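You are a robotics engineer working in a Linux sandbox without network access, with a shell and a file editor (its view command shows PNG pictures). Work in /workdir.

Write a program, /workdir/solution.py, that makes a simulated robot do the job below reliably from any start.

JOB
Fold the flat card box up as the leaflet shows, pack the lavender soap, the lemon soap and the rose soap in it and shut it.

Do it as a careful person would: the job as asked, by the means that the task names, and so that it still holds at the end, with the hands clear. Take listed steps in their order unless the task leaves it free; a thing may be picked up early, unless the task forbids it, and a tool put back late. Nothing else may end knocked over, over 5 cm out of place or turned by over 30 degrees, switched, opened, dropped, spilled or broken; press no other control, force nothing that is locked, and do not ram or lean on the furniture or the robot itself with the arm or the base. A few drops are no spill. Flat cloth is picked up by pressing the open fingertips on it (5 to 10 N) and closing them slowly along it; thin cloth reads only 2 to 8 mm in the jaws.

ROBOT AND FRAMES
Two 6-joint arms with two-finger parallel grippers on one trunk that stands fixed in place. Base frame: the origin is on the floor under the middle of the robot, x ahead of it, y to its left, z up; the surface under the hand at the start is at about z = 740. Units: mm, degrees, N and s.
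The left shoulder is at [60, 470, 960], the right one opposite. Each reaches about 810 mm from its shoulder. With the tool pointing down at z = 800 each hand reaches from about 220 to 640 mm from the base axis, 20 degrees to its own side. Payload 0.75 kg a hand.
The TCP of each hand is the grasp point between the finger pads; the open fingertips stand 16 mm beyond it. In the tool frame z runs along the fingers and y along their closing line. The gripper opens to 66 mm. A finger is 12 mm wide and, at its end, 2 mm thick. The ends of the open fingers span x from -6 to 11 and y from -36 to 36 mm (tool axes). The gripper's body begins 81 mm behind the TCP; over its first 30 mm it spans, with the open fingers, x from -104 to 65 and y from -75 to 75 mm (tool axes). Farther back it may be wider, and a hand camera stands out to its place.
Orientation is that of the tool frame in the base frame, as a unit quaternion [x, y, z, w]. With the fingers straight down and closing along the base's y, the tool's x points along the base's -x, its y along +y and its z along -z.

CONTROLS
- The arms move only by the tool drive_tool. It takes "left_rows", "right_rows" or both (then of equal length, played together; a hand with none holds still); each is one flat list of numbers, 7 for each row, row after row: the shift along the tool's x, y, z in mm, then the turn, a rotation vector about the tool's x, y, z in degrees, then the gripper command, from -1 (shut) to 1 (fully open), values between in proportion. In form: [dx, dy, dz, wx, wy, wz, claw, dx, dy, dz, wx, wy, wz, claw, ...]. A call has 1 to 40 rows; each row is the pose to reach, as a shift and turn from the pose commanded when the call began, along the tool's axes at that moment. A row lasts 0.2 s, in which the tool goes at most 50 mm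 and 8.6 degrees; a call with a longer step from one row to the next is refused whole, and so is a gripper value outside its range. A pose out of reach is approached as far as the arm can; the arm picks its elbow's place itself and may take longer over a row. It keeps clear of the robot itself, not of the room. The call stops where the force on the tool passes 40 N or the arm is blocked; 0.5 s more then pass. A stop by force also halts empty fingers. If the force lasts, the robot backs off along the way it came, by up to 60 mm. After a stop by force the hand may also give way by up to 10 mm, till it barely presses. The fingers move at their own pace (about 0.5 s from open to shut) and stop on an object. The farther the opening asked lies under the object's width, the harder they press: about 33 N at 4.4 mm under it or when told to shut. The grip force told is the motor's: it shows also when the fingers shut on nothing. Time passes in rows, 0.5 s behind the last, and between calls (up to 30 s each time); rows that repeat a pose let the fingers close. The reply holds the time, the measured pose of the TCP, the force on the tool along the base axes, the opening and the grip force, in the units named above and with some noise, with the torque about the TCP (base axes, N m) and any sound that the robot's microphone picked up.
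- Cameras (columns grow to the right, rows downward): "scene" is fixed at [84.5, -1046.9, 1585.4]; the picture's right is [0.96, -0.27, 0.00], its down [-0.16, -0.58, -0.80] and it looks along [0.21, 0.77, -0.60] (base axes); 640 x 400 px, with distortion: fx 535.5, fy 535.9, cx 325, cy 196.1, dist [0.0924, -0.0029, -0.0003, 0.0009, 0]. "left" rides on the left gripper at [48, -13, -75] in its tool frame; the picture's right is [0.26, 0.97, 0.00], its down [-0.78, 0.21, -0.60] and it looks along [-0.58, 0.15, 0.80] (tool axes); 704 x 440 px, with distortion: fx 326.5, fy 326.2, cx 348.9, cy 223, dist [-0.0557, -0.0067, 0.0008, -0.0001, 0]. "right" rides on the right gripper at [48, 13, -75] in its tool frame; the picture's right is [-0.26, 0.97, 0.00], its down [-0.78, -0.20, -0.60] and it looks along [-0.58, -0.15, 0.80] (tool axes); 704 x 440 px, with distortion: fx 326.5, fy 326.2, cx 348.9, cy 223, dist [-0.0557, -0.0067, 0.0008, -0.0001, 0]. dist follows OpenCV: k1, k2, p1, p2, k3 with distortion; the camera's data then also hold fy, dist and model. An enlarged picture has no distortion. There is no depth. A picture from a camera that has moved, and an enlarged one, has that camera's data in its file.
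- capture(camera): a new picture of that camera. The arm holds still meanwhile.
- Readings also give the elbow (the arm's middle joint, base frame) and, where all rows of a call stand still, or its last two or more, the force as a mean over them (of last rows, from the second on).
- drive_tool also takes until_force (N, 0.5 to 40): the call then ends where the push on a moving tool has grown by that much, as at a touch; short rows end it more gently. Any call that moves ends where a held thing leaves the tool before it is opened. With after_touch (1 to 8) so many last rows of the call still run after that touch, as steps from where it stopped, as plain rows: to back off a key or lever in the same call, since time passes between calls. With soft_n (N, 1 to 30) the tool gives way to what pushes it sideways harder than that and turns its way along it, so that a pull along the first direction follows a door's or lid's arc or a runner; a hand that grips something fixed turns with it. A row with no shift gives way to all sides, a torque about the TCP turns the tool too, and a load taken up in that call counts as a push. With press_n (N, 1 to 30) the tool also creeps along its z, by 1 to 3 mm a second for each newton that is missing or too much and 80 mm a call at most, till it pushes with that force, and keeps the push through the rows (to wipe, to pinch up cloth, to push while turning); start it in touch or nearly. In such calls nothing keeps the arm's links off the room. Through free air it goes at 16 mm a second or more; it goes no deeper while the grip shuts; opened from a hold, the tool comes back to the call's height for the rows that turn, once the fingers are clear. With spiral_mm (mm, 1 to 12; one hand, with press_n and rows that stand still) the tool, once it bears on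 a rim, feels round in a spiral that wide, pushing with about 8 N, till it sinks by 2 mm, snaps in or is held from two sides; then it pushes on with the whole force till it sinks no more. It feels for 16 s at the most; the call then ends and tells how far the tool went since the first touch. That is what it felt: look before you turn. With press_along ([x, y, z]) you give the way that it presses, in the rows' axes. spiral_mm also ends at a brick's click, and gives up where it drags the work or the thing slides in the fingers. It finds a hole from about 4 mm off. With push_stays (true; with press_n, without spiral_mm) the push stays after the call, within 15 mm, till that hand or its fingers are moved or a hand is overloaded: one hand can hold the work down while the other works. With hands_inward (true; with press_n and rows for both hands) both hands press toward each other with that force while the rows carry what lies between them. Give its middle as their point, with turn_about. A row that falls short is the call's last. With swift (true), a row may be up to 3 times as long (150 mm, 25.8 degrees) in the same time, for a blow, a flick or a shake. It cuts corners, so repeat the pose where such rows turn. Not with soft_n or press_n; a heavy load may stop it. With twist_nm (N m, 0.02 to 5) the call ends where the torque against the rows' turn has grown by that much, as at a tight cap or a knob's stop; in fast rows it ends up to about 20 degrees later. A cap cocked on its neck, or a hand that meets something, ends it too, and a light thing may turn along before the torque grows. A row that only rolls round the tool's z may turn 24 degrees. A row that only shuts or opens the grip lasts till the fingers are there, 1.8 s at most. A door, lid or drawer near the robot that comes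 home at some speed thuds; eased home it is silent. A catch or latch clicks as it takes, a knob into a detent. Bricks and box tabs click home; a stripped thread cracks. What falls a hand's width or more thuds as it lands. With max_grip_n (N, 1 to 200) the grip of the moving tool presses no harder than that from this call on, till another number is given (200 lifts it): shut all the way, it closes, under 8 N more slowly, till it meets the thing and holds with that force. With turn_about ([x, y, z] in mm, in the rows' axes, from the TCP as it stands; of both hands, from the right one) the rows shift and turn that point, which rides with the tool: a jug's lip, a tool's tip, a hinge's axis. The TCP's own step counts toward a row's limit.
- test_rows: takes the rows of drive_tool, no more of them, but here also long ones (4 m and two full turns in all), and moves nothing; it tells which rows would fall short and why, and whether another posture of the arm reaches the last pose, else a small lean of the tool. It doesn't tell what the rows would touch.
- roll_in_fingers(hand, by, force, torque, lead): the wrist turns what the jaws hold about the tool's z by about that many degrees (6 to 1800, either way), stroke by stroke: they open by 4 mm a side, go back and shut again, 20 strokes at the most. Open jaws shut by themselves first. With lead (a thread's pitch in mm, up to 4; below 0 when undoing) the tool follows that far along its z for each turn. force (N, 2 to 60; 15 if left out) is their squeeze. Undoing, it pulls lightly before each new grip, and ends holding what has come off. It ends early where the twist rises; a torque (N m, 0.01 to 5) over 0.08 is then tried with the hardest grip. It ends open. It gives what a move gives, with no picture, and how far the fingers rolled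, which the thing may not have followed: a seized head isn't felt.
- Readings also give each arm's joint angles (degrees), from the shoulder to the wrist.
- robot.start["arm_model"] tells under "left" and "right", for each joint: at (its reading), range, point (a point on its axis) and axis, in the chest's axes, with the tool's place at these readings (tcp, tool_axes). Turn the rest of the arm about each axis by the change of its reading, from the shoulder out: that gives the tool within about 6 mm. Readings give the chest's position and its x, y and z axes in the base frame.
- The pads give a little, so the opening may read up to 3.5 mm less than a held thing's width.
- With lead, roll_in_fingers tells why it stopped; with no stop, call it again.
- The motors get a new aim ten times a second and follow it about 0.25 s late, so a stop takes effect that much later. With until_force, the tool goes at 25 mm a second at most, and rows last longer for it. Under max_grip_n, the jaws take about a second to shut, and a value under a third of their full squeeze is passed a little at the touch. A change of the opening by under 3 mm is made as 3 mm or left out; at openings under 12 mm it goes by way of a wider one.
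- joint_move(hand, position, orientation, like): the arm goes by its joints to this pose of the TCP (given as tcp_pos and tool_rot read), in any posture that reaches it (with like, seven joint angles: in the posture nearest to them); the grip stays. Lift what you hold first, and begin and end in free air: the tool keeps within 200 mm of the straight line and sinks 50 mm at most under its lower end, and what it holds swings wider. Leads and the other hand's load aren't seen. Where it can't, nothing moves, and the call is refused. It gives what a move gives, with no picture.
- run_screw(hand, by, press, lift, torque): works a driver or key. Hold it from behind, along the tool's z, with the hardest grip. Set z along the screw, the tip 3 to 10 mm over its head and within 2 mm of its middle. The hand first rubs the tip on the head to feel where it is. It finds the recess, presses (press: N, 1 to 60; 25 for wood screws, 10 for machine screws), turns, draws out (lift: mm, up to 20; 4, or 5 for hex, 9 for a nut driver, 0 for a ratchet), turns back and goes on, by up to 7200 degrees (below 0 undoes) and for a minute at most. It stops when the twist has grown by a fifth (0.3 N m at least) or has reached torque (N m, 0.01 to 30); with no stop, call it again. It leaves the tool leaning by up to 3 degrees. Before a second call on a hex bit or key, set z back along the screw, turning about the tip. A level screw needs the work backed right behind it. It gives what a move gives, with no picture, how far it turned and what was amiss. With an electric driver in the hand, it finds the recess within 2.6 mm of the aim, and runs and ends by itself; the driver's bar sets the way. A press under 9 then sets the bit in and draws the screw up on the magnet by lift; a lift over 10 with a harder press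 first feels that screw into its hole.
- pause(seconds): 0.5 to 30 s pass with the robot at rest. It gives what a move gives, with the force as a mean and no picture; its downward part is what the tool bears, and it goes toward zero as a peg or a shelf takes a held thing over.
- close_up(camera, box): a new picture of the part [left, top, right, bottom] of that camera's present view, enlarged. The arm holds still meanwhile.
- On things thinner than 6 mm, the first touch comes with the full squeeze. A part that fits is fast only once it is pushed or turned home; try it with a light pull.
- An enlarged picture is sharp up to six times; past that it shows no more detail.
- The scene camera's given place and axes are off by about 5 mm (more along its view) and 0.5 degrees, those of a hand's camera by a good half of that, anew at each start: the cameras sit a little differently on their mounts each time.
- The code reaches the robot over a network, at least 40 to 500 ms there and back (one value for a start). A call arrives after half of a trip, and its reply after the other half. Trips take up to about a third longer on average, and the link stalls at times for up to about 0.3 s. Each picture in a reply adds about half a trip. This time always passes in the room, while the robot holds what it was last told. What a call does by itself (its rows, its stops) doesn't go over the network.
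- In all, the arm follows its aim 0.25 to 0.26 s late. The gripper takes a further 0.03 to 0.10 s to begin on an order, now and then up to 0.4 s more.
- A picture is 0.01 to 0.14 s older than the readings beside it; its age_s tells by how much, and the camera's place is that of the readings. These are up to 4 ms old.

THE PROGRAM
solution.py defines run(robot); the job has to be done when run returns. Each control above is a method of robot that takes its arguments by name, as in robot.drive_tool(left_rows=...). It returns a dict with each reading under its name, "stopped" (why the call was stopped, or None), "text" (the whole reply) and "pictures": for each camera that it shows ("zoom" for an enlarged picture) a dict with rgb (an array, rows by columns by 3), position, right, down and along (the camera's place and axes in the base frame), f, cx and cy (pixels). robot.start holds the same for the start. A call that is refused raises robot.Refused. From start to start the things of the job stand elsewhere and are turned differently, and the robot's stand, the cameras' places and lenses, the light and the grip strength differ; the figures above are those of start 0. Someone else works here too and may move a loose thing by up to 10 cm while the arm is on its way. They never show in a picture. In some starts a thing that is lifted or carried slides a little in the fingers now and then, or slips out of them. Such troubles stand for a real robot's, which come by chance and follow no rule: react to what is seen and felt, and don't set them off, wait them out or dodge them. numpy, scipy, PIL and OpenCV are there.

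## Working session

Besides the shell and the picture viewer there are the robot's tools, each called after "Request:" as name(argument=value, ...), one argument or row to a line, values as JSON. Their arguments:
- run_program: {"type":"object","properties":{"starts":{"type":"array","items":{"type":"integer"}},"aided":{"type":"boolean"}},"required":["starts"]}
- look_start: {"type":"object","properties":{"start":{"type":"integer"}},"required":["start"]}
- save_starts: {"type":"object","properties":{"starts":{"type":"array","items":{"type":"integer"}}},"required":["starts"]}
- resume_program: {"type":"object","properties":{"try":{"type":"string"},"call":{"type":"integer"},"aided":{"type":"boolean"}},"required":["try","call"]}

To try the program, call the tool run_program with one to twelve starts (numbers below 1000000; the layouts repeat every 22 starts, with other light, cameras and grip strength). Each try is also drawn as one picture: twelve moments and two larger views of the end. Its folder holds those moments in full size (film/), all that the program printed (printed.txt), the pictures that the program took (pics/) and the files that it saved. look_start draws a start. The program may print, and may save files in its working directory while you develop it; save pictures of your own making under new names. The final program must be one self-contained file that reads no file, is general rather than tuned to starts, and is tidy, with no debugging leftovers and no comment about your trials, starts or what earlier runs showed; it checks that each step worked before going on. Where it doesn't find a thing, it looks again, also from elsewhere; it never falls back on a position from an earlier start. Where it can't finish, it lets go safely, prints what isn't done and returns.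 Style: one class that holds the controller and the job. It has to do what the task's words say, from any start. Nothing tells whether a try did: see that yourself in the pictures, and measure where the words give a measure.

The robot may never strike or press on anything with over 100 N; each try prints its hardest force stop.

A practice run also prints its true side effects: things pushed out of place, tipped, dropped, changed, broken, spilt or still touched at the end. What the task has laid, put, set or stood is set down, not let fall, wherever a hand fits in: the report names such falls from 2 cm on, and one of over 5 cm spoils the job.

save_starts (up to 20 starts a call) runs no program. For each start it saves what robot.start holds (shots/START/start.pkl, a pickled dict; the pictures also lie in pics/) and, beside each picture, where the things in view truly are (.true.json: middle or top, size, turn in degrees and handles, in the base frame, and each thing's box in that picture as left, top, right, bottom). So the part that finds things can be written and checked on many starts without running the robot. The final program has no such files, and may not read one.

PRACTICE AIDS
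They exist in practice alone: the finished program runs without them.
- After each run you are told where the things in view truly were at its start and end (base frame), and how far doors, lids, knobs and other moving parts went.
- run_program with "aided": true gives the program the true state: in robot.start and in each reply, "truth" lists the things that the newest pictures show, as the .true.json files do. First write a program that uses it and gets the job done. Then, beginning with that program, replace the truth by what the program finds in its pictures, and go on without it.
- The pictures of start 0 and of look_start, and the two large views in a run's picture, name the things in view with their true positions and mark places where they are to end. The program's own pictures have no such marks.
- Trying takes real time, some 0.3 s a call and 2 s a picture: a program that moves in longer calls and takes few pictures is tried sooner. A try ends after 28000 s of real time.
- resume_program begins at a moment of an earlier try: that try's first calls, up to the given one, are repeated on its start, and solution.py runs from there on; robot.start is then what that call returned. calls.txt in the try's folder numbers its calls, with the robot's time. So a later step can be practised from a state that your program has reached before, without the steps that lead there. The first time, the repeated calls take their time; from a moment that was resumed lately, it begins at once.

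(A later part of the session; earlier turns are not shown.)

```bash
cd /workdir; cat src/2_ctl.py
```

```text
class BoxPacker:
    """The controller of the two arms and the job."""

    def __init__(self, robot):
        self.robot = robot
        self.joints = {}                                    # as read
        self.read(robot.start)
        self.offset = {h: np.zeros(6) for h in HANDS}       # true joint angles less those read
        self.mount0 = {h: inv(self.fk(h, self.joints[h])) @ self.camera_pose(robot.start['pictures'][h])
                       for h in HANDS}
        self.mount = dict(self.mount0)
        self.aim = dict(self.joints)                        # where the joints are wanted
        self.commanded = {h: self.fk(h, self.joints[h]) for h in HANDS}
        self.slip = {h: np.zeros(6) for h in HANDS}         # which way each joint moved last
        self.gap = {h: OPEN for h in HANDS}
        self.force = {h: np.zeros(3) for h in HANDS}
        self.holder = None                                  # the hand that holds the card down
        self.box = None
        self.angles = dict.fromkeys(NAMES, 0.)
        self.room = self.tall = None
        self.solids = []

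    # ------------------------------------------------------------------ kinematics

    @staticmethod
    def links(hand, q):
        """The frames of the six joints and of the tool."""
        s = SIGN[hand]
        frames = [shift(*SHOULDER[hand]) @ rz(s * q[..., 0])]
        for step in (ry(q[..., 1]), shift(*UPPER_ARM) @ ry(q[..., 2]), shift(0, 0, FOREARM) @ rz(s * q[..., 3]),
                     ry(q[..., 4]), rz(s * q[..., 5]), shift(0, 0, WRIST)):
            frames.append(frames[-1] @ step)
        return frames

    def fk(self, hand, q):
        return self.links(hand, q)[-1]

    @staticmethod
    def ik(hand, pose):
        """Joint angles with the elbow up and the wrist bent down; NaN where out of reach."""
        s, upper = SIGN[hand], np.linalg.norm(UPPER_ARM)
        wrist = pose[..., :3, 3] - pose[..., :3, 2] * WRIST - SHOULDER[hand]
        cos = ((wrist ** 2).sum(-1) - upper ** 2 - FOREARM ** 2) / (2 * upper * FOREARM)
        bend = np.arccos(np.where(abs(cos) <= 1, cos, np.nan))
        crank = np.arctan2(UPPER_ARM[0], UPPER_ARM[2])
        q2 = np.degrees(np.arctan2(np.hypot(wrist[..., 0], wrist[..., 1]), wrist[..., 2]) - crank
                        - np.arctan2(FOREARM * np.sin(bend), upper + FOREARM * np.cos(bend)))
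        q3 = np.degrees(bend + crank)
        w = ry(-q2 - q3) @ rz(-heading(wrist)) @ pose
        return np.stack([s * heading(wrist), q2, q3, s * heading(w[..., :2, 2]),
                         np.degrees(np.arccos(np.clip(w[..., 2, 2], -1, 1))),
                         s * heading(w[..., 2, :2] * [-1, 1])], -1)

    def yielding(self, hand, q, force):
        """How far the soft joints give under a force that the fingertips exert."""
        frames, s = self.links(hand, q), SIGN[hand]
        axes = np.stack([k * f[..., :3, i] for f, i, k in zip(frames, (2, 1, 1, 2, 1, 2), (s, 1, 1, s, 1, s))], -2)
        arms = apply(frames[-1], TIP)[..., None, :] - np.stack([f[..., :3, 3] for f in frames[:6]], -2)
        return (np.cross(axes, arms) * np.asarray(force)[..., None, :]).sum(-1) / 1000 / JOINT_STIFFNESS

    @staticmethod
    def sag(q):
        return np.array([0, -.43 - np.sin(np.radians(q[1] + 11.2)), -.55, 0, 0, 0])

    def tool(self, hand):
        """Where the tool truly is."""
        return self.fk(hand, self.joints[hand] + self.offset[hand])

    def wanted(self, hand):
        return self.aim[hand] + self.offset[hand]

    # ------------------------------------------------------------------ driving the arms

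    def read(self, reply):
        self.reply = reply
        for hand in HANDS:
            coarse = np.delete(np.array(reply[hand + '_joint angles'], float), 2)
            pose = shift(*reply[hand + '_tcp_pos'])
            pose[:3, :3] = Rotation.from_quat(reply[hand + '_tool_rot']).as_matrix()
            fine = self.ik(hand, pose)
            self.joints[hand] = fine if abs(fine - coarse).max() < 1 else coarse

    def settle(self, hand, q):
        """Commands true joint angles outright, so that the commanded pose is known again."""
        q = q - self.offset[hand]
        pose = self.fk(hand, q + self.sag(q))
        self.read(self.robot.joint_move(hand=hand, position=list(pose[:3, 3]), like=list(np.insert(q, 2, 0)),
                                        orientation=list(Rotation.from_matrix(pose[:3, :3]).as_quat())))
        self.commanded[hand], self.aim[hand], self.force[hand] = pose, q, np.zeros(3)
        self.slip[hand] = np.clip((q - self.joints[hand]) / JOINT_FRICTION, -1, 1)

    def move(self, paths, speed=60., turn=30., **options):
        """Moves each hand in straight lines through its waypoints, all hands in step."""
        now = {h: Way(self.fk(h, self.wanted(h)), self.gap[h], self.force[h]) for h in paths}
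        rows = []
        for k in range(max(map(len, paths.values()))):
            goal = {h: path[min(k, len(path) - 1)] for h, path in paths.items()}
            steps = 1
            for h in paths:
                d = to_vector(inv(now[h].pose) @ goal[h].pose)
                steps = max(steps, 5 * np.linalg.norm(d[:3]) / speed, 5 * np.linalg.norm(d[3:]) / turn,
                            abs(goal[h].gap - now[h].gap) / 20,
                            np.linalg.norm(np.subtract(goal[h].force, now[h].force)) / 2.5)
            for t in np.linspace(0, 1, int(np.ceil(steps - .01)) + 1)[1:]:
                rows.append({h: (self.ik(h, blend(now[h].pose, goal[h].pose, t)),
                                 now[h].gap + t * (goal[h].gap - now[h].gap),
                                 now[h].force + t * np.subtract(goal[h].force, now[h].force)) for h in paths})
            now = goal
        self.play(rows, **options)

    def play(self, rows, **options):
        """Drives through rows of (true joint angles, opening, force), making up for sag, friction and give."""
        hands = list(rows[0])
        if not all(((q > JOINT_MIN) & (q < JOINT_MAX)).all() for row in rows for q, _, _ in row.values()):
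            raise Trouble('a move is out of reach')
        last, poses = dict(self.commanded), []
        for row in rows:
            new = {}
            for h, (true, self.gap[h], self.force[h]) in row.items():
                q = true - self.offset[h]
                self.slip[h] = np.clip(self.slip[h] + (q - self.aim[h]) / .08, -1, 1)
                self.aim[h] = q
                new[h] = self.fk(h, q + self.sag(q) + JOINT_FRICTION * self.slip[h]
                                 + self.yielding(h, true, self.force[h]))
            d = np.array([to_vector(inv(last[h]) @ new[h]) for h in hands])
            parts = int(max(np.linalg.norm(d[:, :3], axis=1).max() / 48, np.linalg.norm(d[:, 3:], axis=1).max() / 8.3))
            poses += [{h: (blend(last[h], new[h], t), self.gap[h]) for h in hands}
                      for t in np.linspace(0, 1, parts + 2)[1:]]
            last = new
        for first in range(0, len(poses), 40):
            batch = poses[first:first + 40]
            flat = {h + '_rows': [round(float(v), 4) for row in batch for v in
                                  (*to_vector(inv(self.commanded[h]) @ row[h][0]),
                                   np.clip(2 * row[h][1] / OPEN - 1, -1, 1))] for h in hands}
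            self.read(self.robot.drive_tool(**flat, **options))
            self.commanded.update({h: batch[-1][h][0] for h in hands})
            short = [v for k, v in self.reply.items() if 'out of reach' in k]
            if self.reply['stopped'] or short:
                for h in hands:
                    self.aim[h], self.force[h] = self.joints[h], np.zeros(3)
                    self.commanded[h] = self.fk(h, self.joints[h])
                raise Trouble(self.reply['stopped'] or short[0])

    # ------------------------------------------------------------------ keeping clear

    def panel_frames(self, box=None, **angles):
        """Each panel's frame: its hinge's frame, turned with the panel."""
        angles = {**self.angles, **angles}
        frames = {'floor': (self.box if box is None else box) @ HINGE['floor']}
        for name in NAMES[1:]:
            frames[name] = frames[PANELS[name].parent] @ LINK[name] @ ry(-angles[name])
        return frames

    def spheres(self, hand, q, gap):
        """Centres and radii of spheres that fill an arm: fingers, palm, then the links."""
        frames = self.links(hand, q)
        fingers = np.stack([FINGER, FINGER * [1, -1, 1, 1]], 1).reshape(-1, 4)
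        own = np.vstack([fingers, PALM, CUFF])
        spread = np.zeros((len(own), 3))
        spread[:len(fingers), 1] = np.sign(fingers[:, 1]) / 2
        centres = apply(frames[-1], own[:, :3] + spread * np.asarray(gap)[..., None, None])
        forearm = apply(frames[2], [(0, 0, z) for z in range(0, FOREARM, 45)])
        return np.concatenate([centres, forearm], -2), np.r_[own[:, 3], np.full(forearm.shape[-2], 36)]

    def clearance(self, hand, q, gap, panels=None, tips=0):
        """How far an arm keeps from the robot's plate, the table, things on it and the given panels.

        So many spheres at the fingers' ends are left out, since they are meant to touch."""
        centres, radii = self.spheres(hand, q, OPEN)
        out = np.stack([centres[..., 0] - PLATE_FRONT, np.maximum(centres[..., 2] - PLATE_TOP,
                                                                  PLATE_BOTTOM - centres[..., 2])])
        room = np.linalg.norm(np.maximum(out, 0), axis=0) + np.minimum(out.max(0), 0) - 6
        room = np.minimum(room, np.linalg.norm(centres - np.clip(
            centres, SHOULDER[hand] - [0, 0, 130], SHOULDER[hand]), axis=-1) - 90)
        centres, radii = self.spheres(hand, q, gap)
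        height = centres[..., 2] - self.box[2, 3]
        room[..., tips:] = np.minimum(room, height)[..., tips:]
        if self.tall is not None:
            room = np.minimum(room, self.lookup(self.tall, centres) + np.clip(height - 60, 0, 400) / 4)
        for pose, half in self.solids:
            room = np.minimum(room, np.linalg.norm(np.maximum(abs(apply(inv(pose), centres)) - half, 0), axis=-1))
        for name, frame in (panels or {}).items():
            local, (low, high) = apply(inv(frame), centres[..., tips:, :]), EXTENT[NAMES.index(name)]
            room[..., tips:] = np.minimum(room[..., tips:], np.linalg.norm(
                local - np.clip(local, low, high), axis=-1) - CARD / 2)
        return (room - radii).min(-1)

    def apart(self, hand, q, gap, other_q, other_gap, links_only=False):
        """How far two arms keep from each other."""
        (a, radii), (b, _) = self.spheres(hand, q, gap), self.spheres(OTHER[hand], other_q, other_gap)
        square = (a ** 2).sum(-1)[..., None] + (b ** 2).sum(-1)[..., None, :] - 2 * a @ np.swapaxes(b, -1, -2)
        room = np.sqrt(np.maximum(square, 0)) - radii - radii[:, None]
        if links_only:
            grip = 2 * len(FINGER) + len(PALM)
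            room[..., :grip, :grip] = np.inf
        return room.min((-1, -2))

    @staticmethod
    def ease(q):
        """How far joint angles keep from their limits and from awkward postures, scaled to compare with mm."""
        low, high = np.array([-120, -90, 26, -140, 14, -172]), np.array([120, 68, 172, 140, 122, 172])
        return np.nan_to_num((np.minimum(q - low, high - q) * [2, 4, 1.5, 1, 1.2, 2]).min(-1), nan=-99)

    def travel(self, hand, way):
        """Takes a free hand to a waypoint by a path in joint space that touches nothing."""
        other, panels = OTHER[hand], self.panel_frames()
        start, goal = self.wanted(hand), self.ik(hand, way.pose)

        def room(q, gap):
            return np.minimum(self.clearance(hand, q, gap, panels),
                              self.apart(hand, q, gap, self.wanted(other), self.gap[other]))

        if self.gap[hand] != way.gap and room(start, way.gap) < min(12, room(start, self.gap[hand]) - 1):
            gap = self.gap[hand]
        else:
            gap = way.gap
        ends = room(np.array([start, goal]), gap) - 3
        random = np.random.default_rng(0)
        nodes = [start, goal, self.ik(hand, self.park_pose(hand))]
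        for q, rise in product((start, goal), (50, 110, 200)):
            nodes.append(self.ik(hand, shift(0, 0, rise) @ self.fk(hand, q)))
        nodes = np.array(nodes)
        nodes = np.vstack([nodes, nodes[random.integers(len(nodes), size=120)]
                           + random.normal(size=(120, 6)) * [15, 15, 15, 15, 15, 50]])
        usable = (self.ease(nodes) > 0) & (room(nodes, gap) > 20)
        usable[:2] = True
        nodes = nodes[usable]

        def free(a, b):
            q = np.linspace(nodes[a], nodes[b], int(abs(nodes[a] - nodes[b]).max() / 2) + 3)
            middles = self.fk(hand, q)[:, :3, 3]
            needed = np.min([end + np.linalg.norm(middles - self.fk(hand, nodes[i])[:3, 3], axis=1) / 8
                             for i, end in enumerate(ends)], axis=0)
            return (room(q, gap) > np.minimum(needed, 20)).all()

        def length(a, b):
            return np.linalg.norm((nodes[a] - nodes[b]) * [2, 2, 1.5, 1, 1, 1]) + 10

        queue, seen = [(0., 0., [0])], set()
        while queue:
            _, cost, path = heapq.heappop(queue)
            if path[-1] in seen or len(path) > 1 and not free(*path[-2:]):
                continue
            if path[-1] == 1:
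                break
            seen.add(path[-1])
            for n in set(range(len(nodes))) - seen:
                more = cost + length(path[-1], n)
                heapq.heappush(queue, (more + length(n, 1), more, path + [n]))
        else:
            raise Trouble(f'the {hand} hand finds no free path')
        rows = []
        for a, b in zip(nodes[path], nodes[path[1:]]):
            poses = self.fk(hand, np.linspace(a, b, 11))
            d = np.array([to_vector(step) for step in inv(poses[:-1]) @ poses[1:]])
            steps = max(np.linalg.norm(d[:, :3], axis=1).max() / 4.2, np.linalg.norm(d[:, 3:], axis=1).max() / .75)
            rows += [*np.linspace(a, b, int(steps) + 2)[1:], b]
        self.play([{hand: (q, gap, np.zeros(3))} for q in rows] + [{hand: (goal, way.gap, np.zeros(3))}])

    @staticmethod
    def park_pose(hand):
        return shift(340, -440 * SIGN[hand], 1060) @ pointing(10 * SIGN[hand], 0, 0)

    def park(self, *hands):
        for hand in hands:
            if abs(self.wanted(hand) - self.ik(hand, self.park_pose(hand))).max() > 1:
                self.travel(hand, Way(self.park_pose(hand), self.gap[hand]))

    # A map of the table: a value for each 5 mm square.
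    CELL = 5.
    MAP_X, MAP_Y = np.arange(-100, 900, CELL), np.arange(-800, 800, CELL)

    def lookup(self, grid, points):
        index = [(points[..., 0] - self.MAP_X[0]) / self.CELL, (points[..., 1] - self.MAP_Y[0]) / self.CELL]
        return map_coordinates(grid, np.nan_to_num(index), order=1, mode='nearest')
```

```bash
cd /workdir; cat exp.py flat.py dev.py tools.py last.sh
```

```text
from ctl import *
from dev import Rec
import os
np.set_printoptions(precision=1,suppress=True,linewidth=200)
TIP=np.array([2.5,0,16.])
def dirv(az,tilt): return rz(az)@np.array([np.sin(np.radians(tilt)),0,-np.cos(np.radians(tilt))])
def orient(az,tilt,roll): return rz(az)@ry(180-tilt)@rz(roll)   # points toward az; roll 0: camera(+x) underneath/behind
def at(R,p,tip=TIP): return T(R,np.asarray(p,float)-R@tip)
class Exp(Ctl):
    PARK={'left':T(ry(180),[380,520,1000]),'right':T(orient(30,0,0),[330,-380,1060])}
    def park(s,*hs): s.move(joint=True,speed=200,turn=35,**{h:[ik(h,s.PARK[h])] for h in hs})
    def cam(s,h,q,off=None,mount=None): return fk(h,q+(s.off[h] if off is None else off))@(s.mount[h] if mount is None else mount)
    def survey(s,h,n=6):
        rng=np.random.default_rng(0); c=s.B[:3,3]; cand=[]; d=c-SH[h]; az=np.degrees(np.arctan2(d[1],d[0])); P=app(s.B,samples()[0]); cp=s.robot.start['pictures'][h]
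        for k in range(1500):
            R=orient(az+rng.uniform(-70,70),rng.uniform(0,50),rng.uniform(-150,150)); C=T(R)@s.mount[h]
            if C[2,2]>-.6: continue
            p=c+np.r_[rng.uniform(-40,40,2),0]-C[:3,2]*rng.uniform(230,330)-C[:3,3]; M=T(R,p); q=ik(h,M)
            if not ok(q,15) or q[2]<25 or q[4]<20 or p[2]<840 or not 280<p[0]<470 or abs(q[3])>60 or (p-R[:,2]*130)[0]<280: continue
            C=M@s.mount[h]; u=pix(cp,app(inv(C),P)); v=(u[:,0]>0)&(u[:,0]<704)&(u[:,1]>0)&(u[:,1]<np.where(abs(u[:,0]-370)<120,440,150))
            if v.sum()<170: continue
            A=inv(C@T(None,[0,0,150])); J=[vec(A@s.cam(h,q+e*.01)@T(None,[0,0,150]))/.01 for e in np.eye(6)]+[vec(A@C@mat(e*.01)@T(None,[0,0,150]))/.01 for e in np.eye(6)]
            J=np.array(J).T*np.array([2,2,2,8,8,8])[:,None]; cand.append((q,J.T@J))
        H=np.diag(1/np.array([1,1,1,2,2,2,3,3,4,.4,.4,.4])**2); out=[]
        for k in range(n):
            q,I=max(cand,key=lambda c:np.linalg.slogdet(H+c[1])[1]); H=H+I; out.append(q)
        return sorted(out,key=lambda q:q[5])
    def solve(s):
        def res(x):
            B=T(rz(x[3]),x[:3]); out=[]; A=T(None,[0,0,150]); pr=[]
            for i,h in enumerate(HANDS):
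                o,m=x[4+12*i:10+12*i],x[10+12*i:16+12*i]; pr+=[o/[1,1,1,2,2,2],m/[3,3,4,.4,.4,.4]]
                for hh,q,X in s.obs:
                    if hh==h: out.append(vec(inv(s.cam(h,q,o,s.mount0[h]@mat(m))@A)@B@inv(X)@A)*[2,2,2,8,8,8])
            return np.r_[np.ravel(out),np.ravel(pr),(x[2]-740)/3]
        x0=np.r_[s.B[:3,3],vec(s.B)[5],np.zeros(24)]; r=least_squares(res,x0,loss='soft_l1',f_scale=2); x=r.x; s.B=T(rz(x[3]),x[:3])
        for i,h in enumerate(HANDS): s.off[h]=x[4+12*i:10+12*i]; s.mount[h]=s.mount0[h]@mat(x[10+12*i:16+12*i])
        return x,np.sqrt((r.fun[:-25]**2).mean())
    def calibrate(s):
        s.obs=[]
        for h in HANDS: s.sync(h,ik(h,s.PARK[h]))
        for h in ('right','left'):
            for q in s.survey(h):
                s.move(joint=True,speed=200,turn=35,**{h:[q]}); c=s.shot(h); q=near(h,campose(c)@inv(s.mount0[h]),s.q[h])
                X,n,e=fitflat(c,inv(s.cam(h,q))@s.B)
                if n>100 and e<.4: s.obs.append((h,q,X))
                else: print('poor view',n,e)
            s.park(h)
        x,e=s.solve(); print('cal',x[:4],x[4:].reshape(4,6),e)
    def truth(s,show=True):
        r=s.robot.capture(camera='scene'); t={x['name'].replace('flat card box','').strip():x for x in r['truth']}
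        if show: print('  truth',t.get('',{}).get('centre'),t.get('',{}).get('yaw'),t.get('',{}).get('tilt'),{''.join(w[0] for w in k.split()):round(v['now']) for k,v in t.items() if 'now' in v and abs(v['now'])>.9})
        return t
    def zoom(s,p=(0,0,30),w=450):
        cam=s.scene; C=campose(cam); P=app(inv(C),app(s.B,p)); u=pix(cam,P); r=w/2/P[2]*cam['f']; u=np.clip(u,[r,r*.62],[640-r,400-r*.62])
        r=s.robot.close_up(camera='scene',box=[int(u[0]-r),int(u[1]-r*.62),int(u[0]+r),int(u[1]+r*.62)])
        if 'truth' in r:
            t={x['name'].replace('flat card box','').strip():x for x in r['truth']}
            print('  truth',t.get('',{}).get('centre'),t.get('',{}).get('yaw'),t.get('',{}).get('tilt'),{''.join(w[0] for w in k.split()):round(v['now']) for k,v in t.items() if 'now' in v and abs(v['now'])>.9})
    def tip(s,h,tip=TIP): return app(inv(s.B)@s.tool(h),tip)
    def check(s,name):
        d={k:v for k,v in s.__dict__.items() if k!='robot'}; pickle.dump(d,open(f'{name}.pkl','wb')); print('checkpoint',name,'call',s.calls+len(s.robot.log)-1)
        d['calls']=s.calls+len(s.robot.log)-1; pickle.dump(d,open(f'{name}.pkl','wb'))
    @classmethod
    def restore(c,robot,f):
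        s=c.__new__(c); s.load={h:np.zeros(3) for h in HANDS}; s.__dict__.update(pickle.load(open('/workdir/runs/'+f+'.pkl','rb'))); s.robot=robot; return s
    def measure(s,h):
        c0=app(s.B,[0,0,0]); d=c0-SH[h]; az=np.degrees(np.arctan2(d[1],d[0])); R=orient(az,25,180); C=T(R)@s.mount[h]
        R=orient(az,30,0)@rz(170 if h=='left' else -170); C=T(R)@s.mount[h]; v=unit(C[:3,2]-.25*C[:3,1])
        M=T(R,c0-v*300-C[:3,3]); s.move(joint=True,speed=200,turn=35,**{h:[ik(h,M)]}); return s.refit(h)
    def refit(s,h):
        c=s.shot(h); q=near(h,campose(c)@inv(s.mount0[h]),s.q[h]); C=s.cam(h,q); X,n,e=fitflat(c,inv(C)@s.B); v=vec(C@X); print('  fit',v,n,e); s.B=T(rz(v[5]),[v[0],v[1],s.B[2,3]])
    def go(s,**k): return s.move(joint=True,speed=200,turn=35,**{h:[w] for h,w in k.items()})
    def edge(s,e,n,az,tilt,L,g=66,roll=-90):
        e=np.array(list(e)+[0.]); n=np.array(list(n)+[0.]); R2=orient(az,tilt,roll); sg=-np.sign((R2.T@-n)[1]); tp=np.array([2.5,sg*g/2,16])
        W=lambda u,z,fu=0,fz=0:(s.B@at(R2,e+n*u+[0,0,z],tp),g,s.B[:3,:3]@(n*fu+[0,0,fz]))
        def A(a,r,f=0,ft=0):
            c,si=np.cos(np.radians(a)),np.sin(np.radians(a)); return W(r*c-L,r*si,-f*c-ft*si,-f*si+ft*c)
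        def where(h):
            d=s.tip(h,tp)-e; u=d@n+L; return np.array([np.degrees(np.arctan2(d[2],u)),np.hypot(u,d[2]),d@np.cross([0,0,1],n)])
        return W,A,where
    def upright(s,h,p,tilt=0,roll=0):
        d=p-SH[h]; return at(orient(np.degrees(np.arctan2(d[1],d[0])),tilt,roll),p)
    def drag(s,B1,pts,F=10):
        B0=s.B; up=np.array([0,0,1.]); a={h:app(B0,[*pts[h],2]) for h in HANDS}; b={h:app(B1,[*pts[h],2]) for h in HANDS}
        s.go(**{h:(s.upright(h,a[h]+80*up),0) for h in HANDS}); s.move(**{h:[s.upright(h,a[h]+10*up)] for h in HANDS})
        s.move(speed=20,**{h:[s.upright(h,a[h]),(s.upright(h,a[h]),0,-F*up)] for h in HANDS})
        s.move(speed=50,**{h:[(s.upright(h,a[h]),0,F*(.35*unit(b[h]-a[h])-up))]+[s.upright(h,app(blend(B0,B1,t),[*pts[h],2])) for t in (.25,.5,.75,1)]+[(s.upright(h,b[h]),0,-F*up),(s.upright(h,b[h]),0,0*up)] for h in HANDS})
        s.B=B1; print('drag',[s.tip(h)[:2]-pts[h] for h in HANDS]); s.move(**{h:[s.upright(h,b[h]+80*up)] for h in HANDS})
    def ang(s,name,p,w=150):
        cam=s.scene; C=campose(cam); P=app(inv(C),app(s.B,p)); u=pix(cam,P); r=w/2/P[2]*cam['f']; u=np.clip(u,[r,r*.62],[640-r,400-r*.62])
        r=s.robot.close_up(camera='scene',box=[int(u[0]-r),int(u[1]-r*.62),int(u[0]+r),int(u[1]+r*.62)])
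        return {x['name'].replace('flat card box','').strip():x.get('now') for x in r['truth']}.get(name)
from kin import *
import cv2
from scipy.optimize import least_squares
from scipy.ndimage import map_coordinates
HALF=[(0,197.3),(32.3,197.3),(34,200.3),(66,200.3),(67.7,197.3),(85.9,197.3),(88.7,145),(92.5,145),(92.5,96.5),(94.3,96.5),(94.3,153.2),(127.2,153.2),(137.3,133.3),(137.3,93),(139.2,93),(139.2,-93),(137.3,-93),(137.3,-128),(127.3,-148),(94.3,-148),(94.3,-96.5),(91.3,-96.5),(91.3,-144.7),(87.5,-144.7),(87.5,-150.3),(95,-151.9),(103,-157.2),(110,-165),(116.1,-174),(121.8,-184),(126.7,-194.5),(126.7,-304.8),(87.5,-319.8),(87.5,-327),(81.5,-327),(70.3,-366.6),(0,-366.6)]
SLOT=[(32,88),(32,92.5),(68.3,92.5),(68.3,88)]
def outline(half=HALF):
    h=np.array(half,float); return np.vstack([h,(h*[-1,1])[-2:0:-1]])
def samples(step=4,half=HALF):
    o=outline(half); P=[];N=[];I=[]
    for i,(a,b) in enumerate(zip(o,np.roll(o,-1,0))):
        L=np.linalg.norm(b-a)
        if L<9: continue
        d=(b-a)/L
        if abs(d[0])<.01 and 91<abs(a[0])<95: continue
        for t in np.arange(2.5,L-2,step): P.append(a+d*t); N.append([-d[1],d[0]]); I.append(i)
    return np.c_[P,np.zeros(len(P))],np.c_[N,np.zeros(len(P))],np.array(I)
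def pix(c,q):
    x,y=q[...,0]/q[...,2],q[...,1]/q[...,2]
    if 'dist' in c:
        k1,k2,p1,p2,k3=c['dist']; r=np.minimum(x*x+y*y,3); g=1+k1*r+k2*r*r
        x,y=x*g+2*p1*x*y+p2*(r+2*x*x), y*g+p1*(r+2*y*y)+2*p2*x*y
    return np.stack([c['f']*x+c['cx'],c.get('fy',c['f'])*y+c['cy']],-1)
def app(M,P): return np.asarray(P,float)@M[:3,:3].T+M[:3,3]
def fitflat(c,X,half=HALF,ranges=(45,30,20,12,7,4,3,3),full=False):
    # X: box(floor bottom at z=0) -> camera
    im=c['rgb'].astype(np.float32); F=cv2.GaussianBlur(im[...,0]-im[...,1],(0,0),.8); G=cv2.GaussianBlur(im[...,1],(0,0),.8)
    P0,N,I=samples(half=half); H,W=F.shape
    for rg in ranges:
        cam=inv(X)[:3,3]; P=P0.copy(); P[:,2]=np.where(((cam-P0)*N).sum(1)>0,0,3)
        q=app(X,P); u=pix(c,q); t=pix(c,app(X,P+np.cross(N,[0,0,1])))-u; n=np.c_[-t[:,1],t[:,0]]; n/=np.linalg.norm(n,axis=1)[:,None]
        n*=np.sign(((pix(c,app(X,P+N))-u)*n).sum(1))[:,None]
        s=np.arange(-rg-4,rg+4.1,.5); L=u[:,None]+n[:,None]*s[:,None]
        f=map_coordinates(F,[L[...,1],L[...,0]],order=1,cval=np.nan); g=map_coordinates(G,[L[...,1],L[...,0]],order=1,cval=np.nan)
        d=(f[:,6:-10]-f[:,10:-6]); good=(f[:,:-16]>12)&(f[:,16:]<-2)&(g[:,16:]>70)&(g[:,:-16]>70)
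        d=np.nan_to_num(np.where(good,d,0)); k=d.argmax(1); v=(d.max(1)>6)&(q[:,2]>30)&(k>0)&(k<d.shape[1]-1)
        i=np.arange(len(k)); k=np.clip(k,1,d.shape[1]-2); a,b,e=d[i,k-1],d[i,k],d[i,k+1]; off=s[8:-8][k]+.5*np.clip((a-e)/(2*(a-2*b+e)-1e-9),-.5,.5)
        m=(u+n*off[:,None])[v]; Pv=P[v]; nv=n[v]; X0=X
        if v.sum()<20: return X,0,9
        res=lambda x: np.r_[((pix(c,app(mat(x)@X0,Pv))-m)*nv).sum(1),x[:3]*.02,x[3:]*.02]
        r=least_squares(res,np.zeros(6),loss='cauchy',f_scale=max(rg/6,.4)); X=mat(r.x)@X0
    e=r.fun[:-6]
    if full: return X,P[v],N[v],I[v],m,nv,e
    return X,(abs(e)<1).sum(),np.median(abs(e))
import pickle, numpy as np
class Rec:
    """Logs every call and reply (without pixels)."""
    def __init__(s, robot):
        s.r=robot; s.log=[('start',{},s.strip(robot.start))]; s.start=robot.start; s.Refused=robot.Refused
    def strip(s,r):
        d={k:v for k,v in r.items() if k!='pictures'}
        d['pictures']={c:{k:v for k,v in p.items() if k!='rgb'} for c,p in (r.get('pictures') or {}).items()}
        return d
    def __getattr__(s,n):
        f=getattr(s.r,n)
        def g(**k):
            r=f(**k); s.log.append((n,k,s.strip(r))); return r
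        return g
    def save(s): pickle.dump(s.log,open('log.pkl','wb'))
import json,cv2,numpy as np,pickle,glob
def load(f):
    d=json.load(open(f.replace('.png','.json'))); d={k:(np.array(v) if isinstance(v,list) else v) for k,v in d.items()}
    d['rgb']=cv2.imread(f)[:,:,::-1].copy(); return d
def proj(c,P):
    q=(np.asarray(P,float)-c['position'])@np.array([c['right'],c['down'],c['along']]).T
    x,y=q[...,0]/q[...,2],q[...,1]/q[...,2]
    if 'dist' in c:
        k1,k2,p1,p2,k3=c['dist']; r=x*x+y*y; g=1+k1*r+k2*r*r+k3*r**3
        x,y=x*g+2*p1*x*y+p2*(r+2*x*x), y*g+p1*(r+2*y*y)+2*p2*x*y
    return np.stack([c['f']*x+c['cx'],c.get('fy',c['f'])*y+c['cy']],-1)
def rect(c,x0,x1,y0,y1,s,z=743):
    # picture: x to the right = -y (base), down = -x
    Y,X=np.meshgrid(np.arange(y1,y0,-1/s),np.arange(x1,x0,-1/s))
    uv=proj(c,np.stack([X,Y,X*0+z],-1)).astype(np.float32)
    return cv2.remap(c['rgb'],uv[...,0],uv[...,1],cv2.INTER_CUBIC)
def save(n,im): cv2.imwrite(f'/workdir/v/{n}.png',im[:,:,::-1])
def sheet(fs,name,cols=4,w=480):
    ims=[]
    for f in fs:
        m=cv2.imread(f) if isinstance(f,str) else np.ascontiguousarray(f[:,:,::-1])
        m=cv2.resize(m,(w,w*5//8),interpolation=cv2.INTER_AREA)
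        if isinstance(f,str): cv2.putText(m,f.split('/')[-1][:-4],(4,16),0,.5,(0,0,255),2)
        ims.append(m)
    while len(ims)%cols: ims.append(ims[0]*0)
    cv2.imwrite(f'/workdir/v/{name}.png',np.vstack([np.hstack(ims[i:i+cols]) for i in range(0,len(ims),cols)]))
#!/bin/bash
# last.sh [cols] [w] [pattern] [slice]: print output of the newest run and sheet its pictures
d=${D:-$(ls -d runs/* | tail -1)}; echo $d; grep -v '^\.\.\.\.' $d/printed.txt | cut -c1-260 | tail -${N:-60}
python3 -c "
from tools import *
fs=sorted(glob.glob('$d/pics/*${3:-zoom}*.png'))[${4:-:}]
if fs: sheet(fs,'s',${1:-3},${2:-480})"
```

View /workdir/start0/pics/000_scene.png

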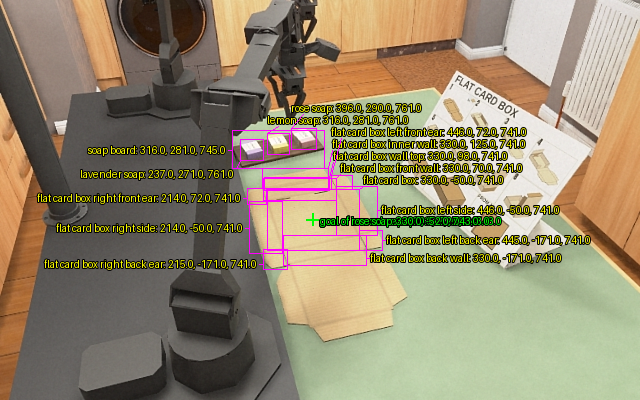

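```bash
cd /workdir; ls v runs shots/4 shots/4/pics; cat shots/4/pics/*scene*.true.json | head -c 3500; cat solution.py; cat ctl.py | head -80
```

```text
runs:
003_start4
004_start4
005_start0
005_start4
006_start4
007_start4
008_start4
009_start4
010_start4
011_start4
012_start4
013_start4
014_start4
015_start4
016_start4
017_start4
018_start4
019_start4
020_start4
021_start4
022_start4
023_start4
024_start4

shots/4:
pics
start.pkl

shots/4/pics:
000_left.json
000_left.png
000_left.true.json
000_right.json
000_right.png
000_right.true.json
000_scene.json
000_scene.png
000_scene.true.json

v:
leaf.png
rect.png
s.png
sc0.png
sc1.png
{"time_s": 0.0, "things": [{"name": "flat card box", "centre": [330.0, 0.0, 741.0], "size": [183.0, 193.0, 3.0], "yaw": -180.0, "tilt": 0, "foot_top_z": [740.0, 743.0], "box": [287, 173, 396, 270]}, {"name": "lavender soap", "centre": [239.0, 316.0, 761.0], "size": [75.0, 46.0, 22.0], "yaw": -78.0, "tilt": 0, "foot_top_z": [750.0, 772.0], "box": [284, 333, 319, 374]}, {"name": "flat card box inside", "top": [330.0, -2.0, 743.0], "size": [156.0, 156.0], "yaw": -180.0}, {"name": "lemon soap", "centre": [318.0, 330.0, 761.0], "size": [75.0, 46.0, 22.0], "yaw": -83.0, "tilt": 0, "foot_top_z": [750.0, 772.0], "box": [250, 318, 283, 358]}, {"name": "rose soap", "centre": [397.0, 343.0, 761.0], "size": [75.0, 46.0, 22.0], "yaw": -77.0, "tilt": 0, "foot_top_z": [750.0, 772.0], "box": [218, 304, 245, 331]}, {"name": "flat card box right side", "centre": [214.0, 0.0, 741.0], "moves": "turns", "axis": [0.0, 1.0, 0.0], "pivot": [239.0, 0.0, 741.0], "now": 0.0, "shut_open": [90.0, 0.0], "box": [358, 206, 415, 279]}, {"name": "flat card box front wall", "centre": [330.0, 120.0, 741.0], "moves": "turns", "axis": [1.0, 0.0, 0.0], "pivot": [330.0, 96.0, 741.0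], "now": -0.0, "shut_open": [90.0, 0.0], "box": [273, 232, 357, 288]}, {"name": "flat card box right front ear", "centre": [214.0, 122.0, 741.0], "handles": [[219.0, 145.0, 741.0]], "moves": "turns", "axis": [1.0, 0.0, 0.0], "pivot": [214.0, 93.0, 741.0], "now": -0.0, "shut_open": [90.0, 0.0], "box": [345, 269, 377, 299]}, {"name": "flat card box back wall", "centre": [330.0, -121.0, 741.0], "moves": "turns", "axis": [-1.0, 0.0, 0.0], "pivot": [330.0, -97.0, 741.0], "now": -0.0, "shut_open": [90.0, 0.0], "box": [330, 162, 405, 205]}, {"name": "flat card box wall top", "centre": [330.0, 148.0, 741.0], "moves": "turns", "axis": [1.0, 0.0, 0.0], "pivot": [330.0, 144.0, 741.0], "now": -0.0, "shut_open": [90.0, 0.0], "box": [274, 249, 345, 289]}, {"name": "flat card box right back ear", "centre": [215.0, -121.0, 741.0], "handles": [[219.0, -141.0, 741.0]], "moves": "turns", "axis": [-1.0, 0.0, 0.0], "pivot": [214.0, -94.0, 741.0], "now": 0.0, "shut_open": [90.0, 0.0], "box": [397, 190, 420, 214]}, {"name": "flat card box left side", "centre": [446.0, 0.0, 741.0], "moves": "turns", "axis": [0.0, -1.0, 0.0], "pivot": [422.0, 0.0, 741.0], "now": 0.0, "shut_open": [90.0, 0.0], "box": [269, 167, 329, 230]}, {"name": "flat card box inner wall", "centre": [330.0, 175.0, 741.0], "handles": [[330.0, 190.0, 741.0]], "moves": "turns", "axis": [1.0, 0.0, 0.0], "pivot": [330.0, 151.0, 741.0], "now": 0.0, "shut_open": [90.0, 0.0], "box": [263, 251, 344, 307]}, {"name": "flat card box left front ear", "centre": [446.0, 122.0, 741.0], "handles": [[436.0, 145.0, 741.0]], "moves": "turns", "axis": [1.0, 0.0, 0.0], "pivot": [446.0, 93.0, 741.0], "now": -0.0, "shut_open": [90.0, 0.0], "box": [259, 221, 286, 250]}, {"name": "flat card box left back ear", "centre": [445.0, -121.0, 741.0], "handles":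 [[436.0, -141.0, 741.0]], "moves": "turns", "axis": [-1.0, 0.0, 0.0], "pivot": [446.0, -94.0, 741.0], "now": 0.0, "shut_open": [90.0, 0.0], "box": [314, 154, 337, 174]}, {"name": "flat card box lid", "centre": [330.0, -237.0, 741.0], "moves": "turns", "axis": [-1.0, 0.0, 0.0], "pivot": [330.0, -145.0, 741.0], "now": 0.0, "shut_open": [90.0, 0.0], "box": [343, 122, 435, 190]}]}import sys; sys.path.insert(0,'/workdir')
from exp import *
def run(robot):
    robot=Rec(robot); j=Exp.restore(robot,'019_start4/hold'); N='right front ear'; P=[-115,110,20]
    try:
        W,A,where=j.edge([-110,153.2],[0,1],-90,20,60,g=30)
        j.go(left=W(10,60)); j.move(left=[W(10,10)]); j.move(speed=20,left=[W(6,0,0,-2),W(0,0,0,-2),W(0,0,-4,-2)]); print(where('left'))
        for a in (10,20,30,40,55):
            j.move(speed=20,left=[A(a,60,4,1)]); print(where('left'),j.last['left_contact_force'],j.ang(N,P))
        j.move(speed=60,left=[A(55,60),A(55,75),A(5,75)]); print('rest',j.ang(N,P)); robot.pause(seconds=15); print('later',j.ang(N,P))
        j.move(speed=40,left=[A(5,52),A(30,50)])
        for top,wait in ((70,0),(90,0),(120,0),(120,20),(150,0)):
            j.move(speed=40,left=[A(a,45,0,1) for a in np.linspace(top-50,top,5)]); print('at',where('left'),j.last['left_contact_force'],j.ang(N,P))
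            if wait: robot.pause(seconds=wait); print('held',j.ang(N,P))
            j.move(speed=40,left=[A(a,45) for a in np.linspace(top,top-55,5)]); print('  rest',j.ang(N,P))
        robot.pause(seconds=30); print('later',j.ang(N,P))
    finally: robot.save()
from flat import *
import pickle
HANDS=('left','right')
FRICTION=np.array([.23,.75,.55,.2,.2,.4])
STIFF=np.array([1.33,4.3,3.7,1.05,1.25,.5])
def jac(h,q,tip=(2.5,0,16)):
    M,ax,pt=chain(h,q); return np.cross(ax,(app(M,tip)-pt)/1000)
def sag(q): return np.array([0,-1.03-1.0*(np.sin(np.radians(q[1]+11.2))-.6),-.55,0,0,0])
def blend(A,B,t):
    return T(A[:3,:3]@Rot.from_rotvec(t*Rot.from_matrix(A[:3,:3].T@B[:3,:3]).as_rotvec()).as_matrix(),A[:3,3]+t*(B[:3,3]-A[:3,3]))
def near(h,M,q0):
    best=None
    for f in (False,True):
        q=ik(h,M,f)
        if q is None: raise ValueError('out of reach')
        q[[3,5]]+=360*np.round((q0[[3,5]]-q[[3,5]])/360)
        if best is None or abs(q-q0).sum()<abs(best-q0).sum(): best=q
    return best
class Ctl:
    def __init__(s,robot):
        s.robot=robot; s.off={h:np.zeros(6) for h in HANDS}; s.slip={h:np.zeros(6) for h in HANDS}
        s.mount={h:inv(pose(robot.start,h))@campose(robot.start['pictures'][h]) for h in HANDS}; s.mount0=dict(s.mount)
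        s.q={}; s.read(robot.start); s.aim=dict(s.q); s.cmd={h:fk(h,s.q[h]+sag(s.q[h])) for h in HANDS}; s.gap={h:66. for h in HANDS}; s.calls=0; s.load={h:np.zeros(3) for h in HANDS}
    def read(s,r):
        s.last=r
        for h in HANDS: s.q[h]=near(h,pose(r,h),q6(r,h))
    def tool(s,h): return fk(h,s.q[h]+s.off[h])
    def goal(s,h): return fk(h,s.aim[h]+s.off[h])
    def sync(s,h,q):
        M=fk(h,q+sag(q)); r=s.robot.joint_move(hand=h,position=list(M[:3,3]),orientation=list(Rot.from_matrix(M[:3,:3]).as_quat()),like=list(np.insert(q,2,0)))
        s.read(r); s.cmd[h]=M; s.aim[h]=q; s.slip[h]=np.clip((q-s.q[h])/FRICTION,-1,1)
    def move(s,speed=80,turn=30,joint=False,**paths):
        """paths: hand -> list of pose | (pose,gap) | joint vector"""
        n=max(len(p) for p in paths.values()); Q={h:[] for h in paths}; q={h:s.aim[h] for h in paths}; g=dict(s.gap); f=dict(s.load)
        for k in range(n):
            seg={}; m=1
            for h,p in paths.items():
                w=p[min(k,len(p)-1)]; w=w if isinstance(w,tuple) else (w,); W,gap,F=w+(None,g[h],f[h])[len(w):]; F=np.array(F,float); A=fk(h,q[h]+s.off[h])
                qe=W-s.off[h] if W.shape==(6,) else near(h,W,q[h]+s.off[h])-s.off[h]; W=fk(h,qe+s.off[h]); d=vec(inv(A)@W)
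                m=max(m,np.linalg.norm(d[:3])/speed*5,np.linalg.norm(d[3:])/turn*5,abs(qe-q[h]).max()/turn*(5 if joint else 2.5),abs(gap-g[h])/20,np.linalg.norm(F-f[h])/2)
                if joint:
                    Ms=[fk(h,q[h]+(qe-q[h])*t) for t in np.linspace(0,1,11)]; D=np.array([vec(inv(a)@b) for a,b in zip(Ms,Ms[1:])])
                    m=max(m,np.linalg.norm(D[:,:3],axis=1).max()*50/speed,np.linalg.norm(D[:,3:],axis=1).max()*50/turn)
                seg[h]=(A,W,q[h],qe,g[h],gap,F)
            m=int(np.ceil(m-1e-6))
            for h,(A,W,q0,qe,g0,g1,F) in seg.items():
                for t in np.arange(1,m+1)/m:
                    q[h]=q0+(qe-q0)*t if joint else near(h,blend(A,W,t),q[h]+s.off[h])-s.off[h]
                    if not ok(q[h],0): raise ValueError(f'joint limit {h} {q[h]}')
                    Q[h].append((q[h],g0+(g1-g0)*t,f[h]+(F-f[h])*t))
                g[h]=g1; f[h]=F
        return s.play(Q)
    def play(s,Q,**kw):
        n=len(next(iter(Q.values()))); seq=[]; prev={h:s.cmd[h] for h in Q}
        for k in range(n):
            now={}
            for h in Q:
                q,s.gap[h],s.load[h]=Q[h][k]; s.slip[h]=np.clip(s.slip[h]+(q-s.aim[h])/.08,-1,1); s.aim[h]=q
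                now[h]=fk(h,q+sag(q)+FRICTION*s.slip[h]+jac(h,q)@s.load[h]/STIFF)
            D=np.array([vec(inv(prev[h])@now[h]) for h in Q])
            m=int(max(np.linalg.norm(D[:,:3],axis=1).max()/48,np.linalg.norm(D[:,3:],axis=1).max()/8.3))+1
            seq+=[{h:(blend(prev[h],now[h],(i+1)/m),s.gap[h]) for h in Q} for i in range(m)]; prev=now
        for a in range(0,len(seq),40):
            part=seq[a:a+40]
            rows={h+'_rows':[round(float(x),4) for w in part for x in (*vec(inv(s.cmd[h])@w[h][0]),np.clip(w[h][1]/33-1,-1,1))] for h in Q}
            r=s.robot.drive_tool(**rows,**kw); s.cmd.update({h:part[-1][h][0] for h in Q}); s.read(r)
            odd=[k for k in r if not k.startswith(('left_','right_','chest','time','text','pictures','stopped','truth')) and 'allow a turn' not in k and 'stops so far' not in k]
            if r['stopped'] or odd: print('  !',r['time_s'],r['stopped'],{k:r[k] for k in odd})
            if r['stopped'] or any('out of reach' in k for k in odd): raise RuntimeError('stopped')
        return r
    def err(s,h): return s.tool(h)[:3,3]-s.goal(h)[:3,3]
    def shot(s,h):
        c=s.robot.capture(camera=h)['pictures'][h]; return c
```

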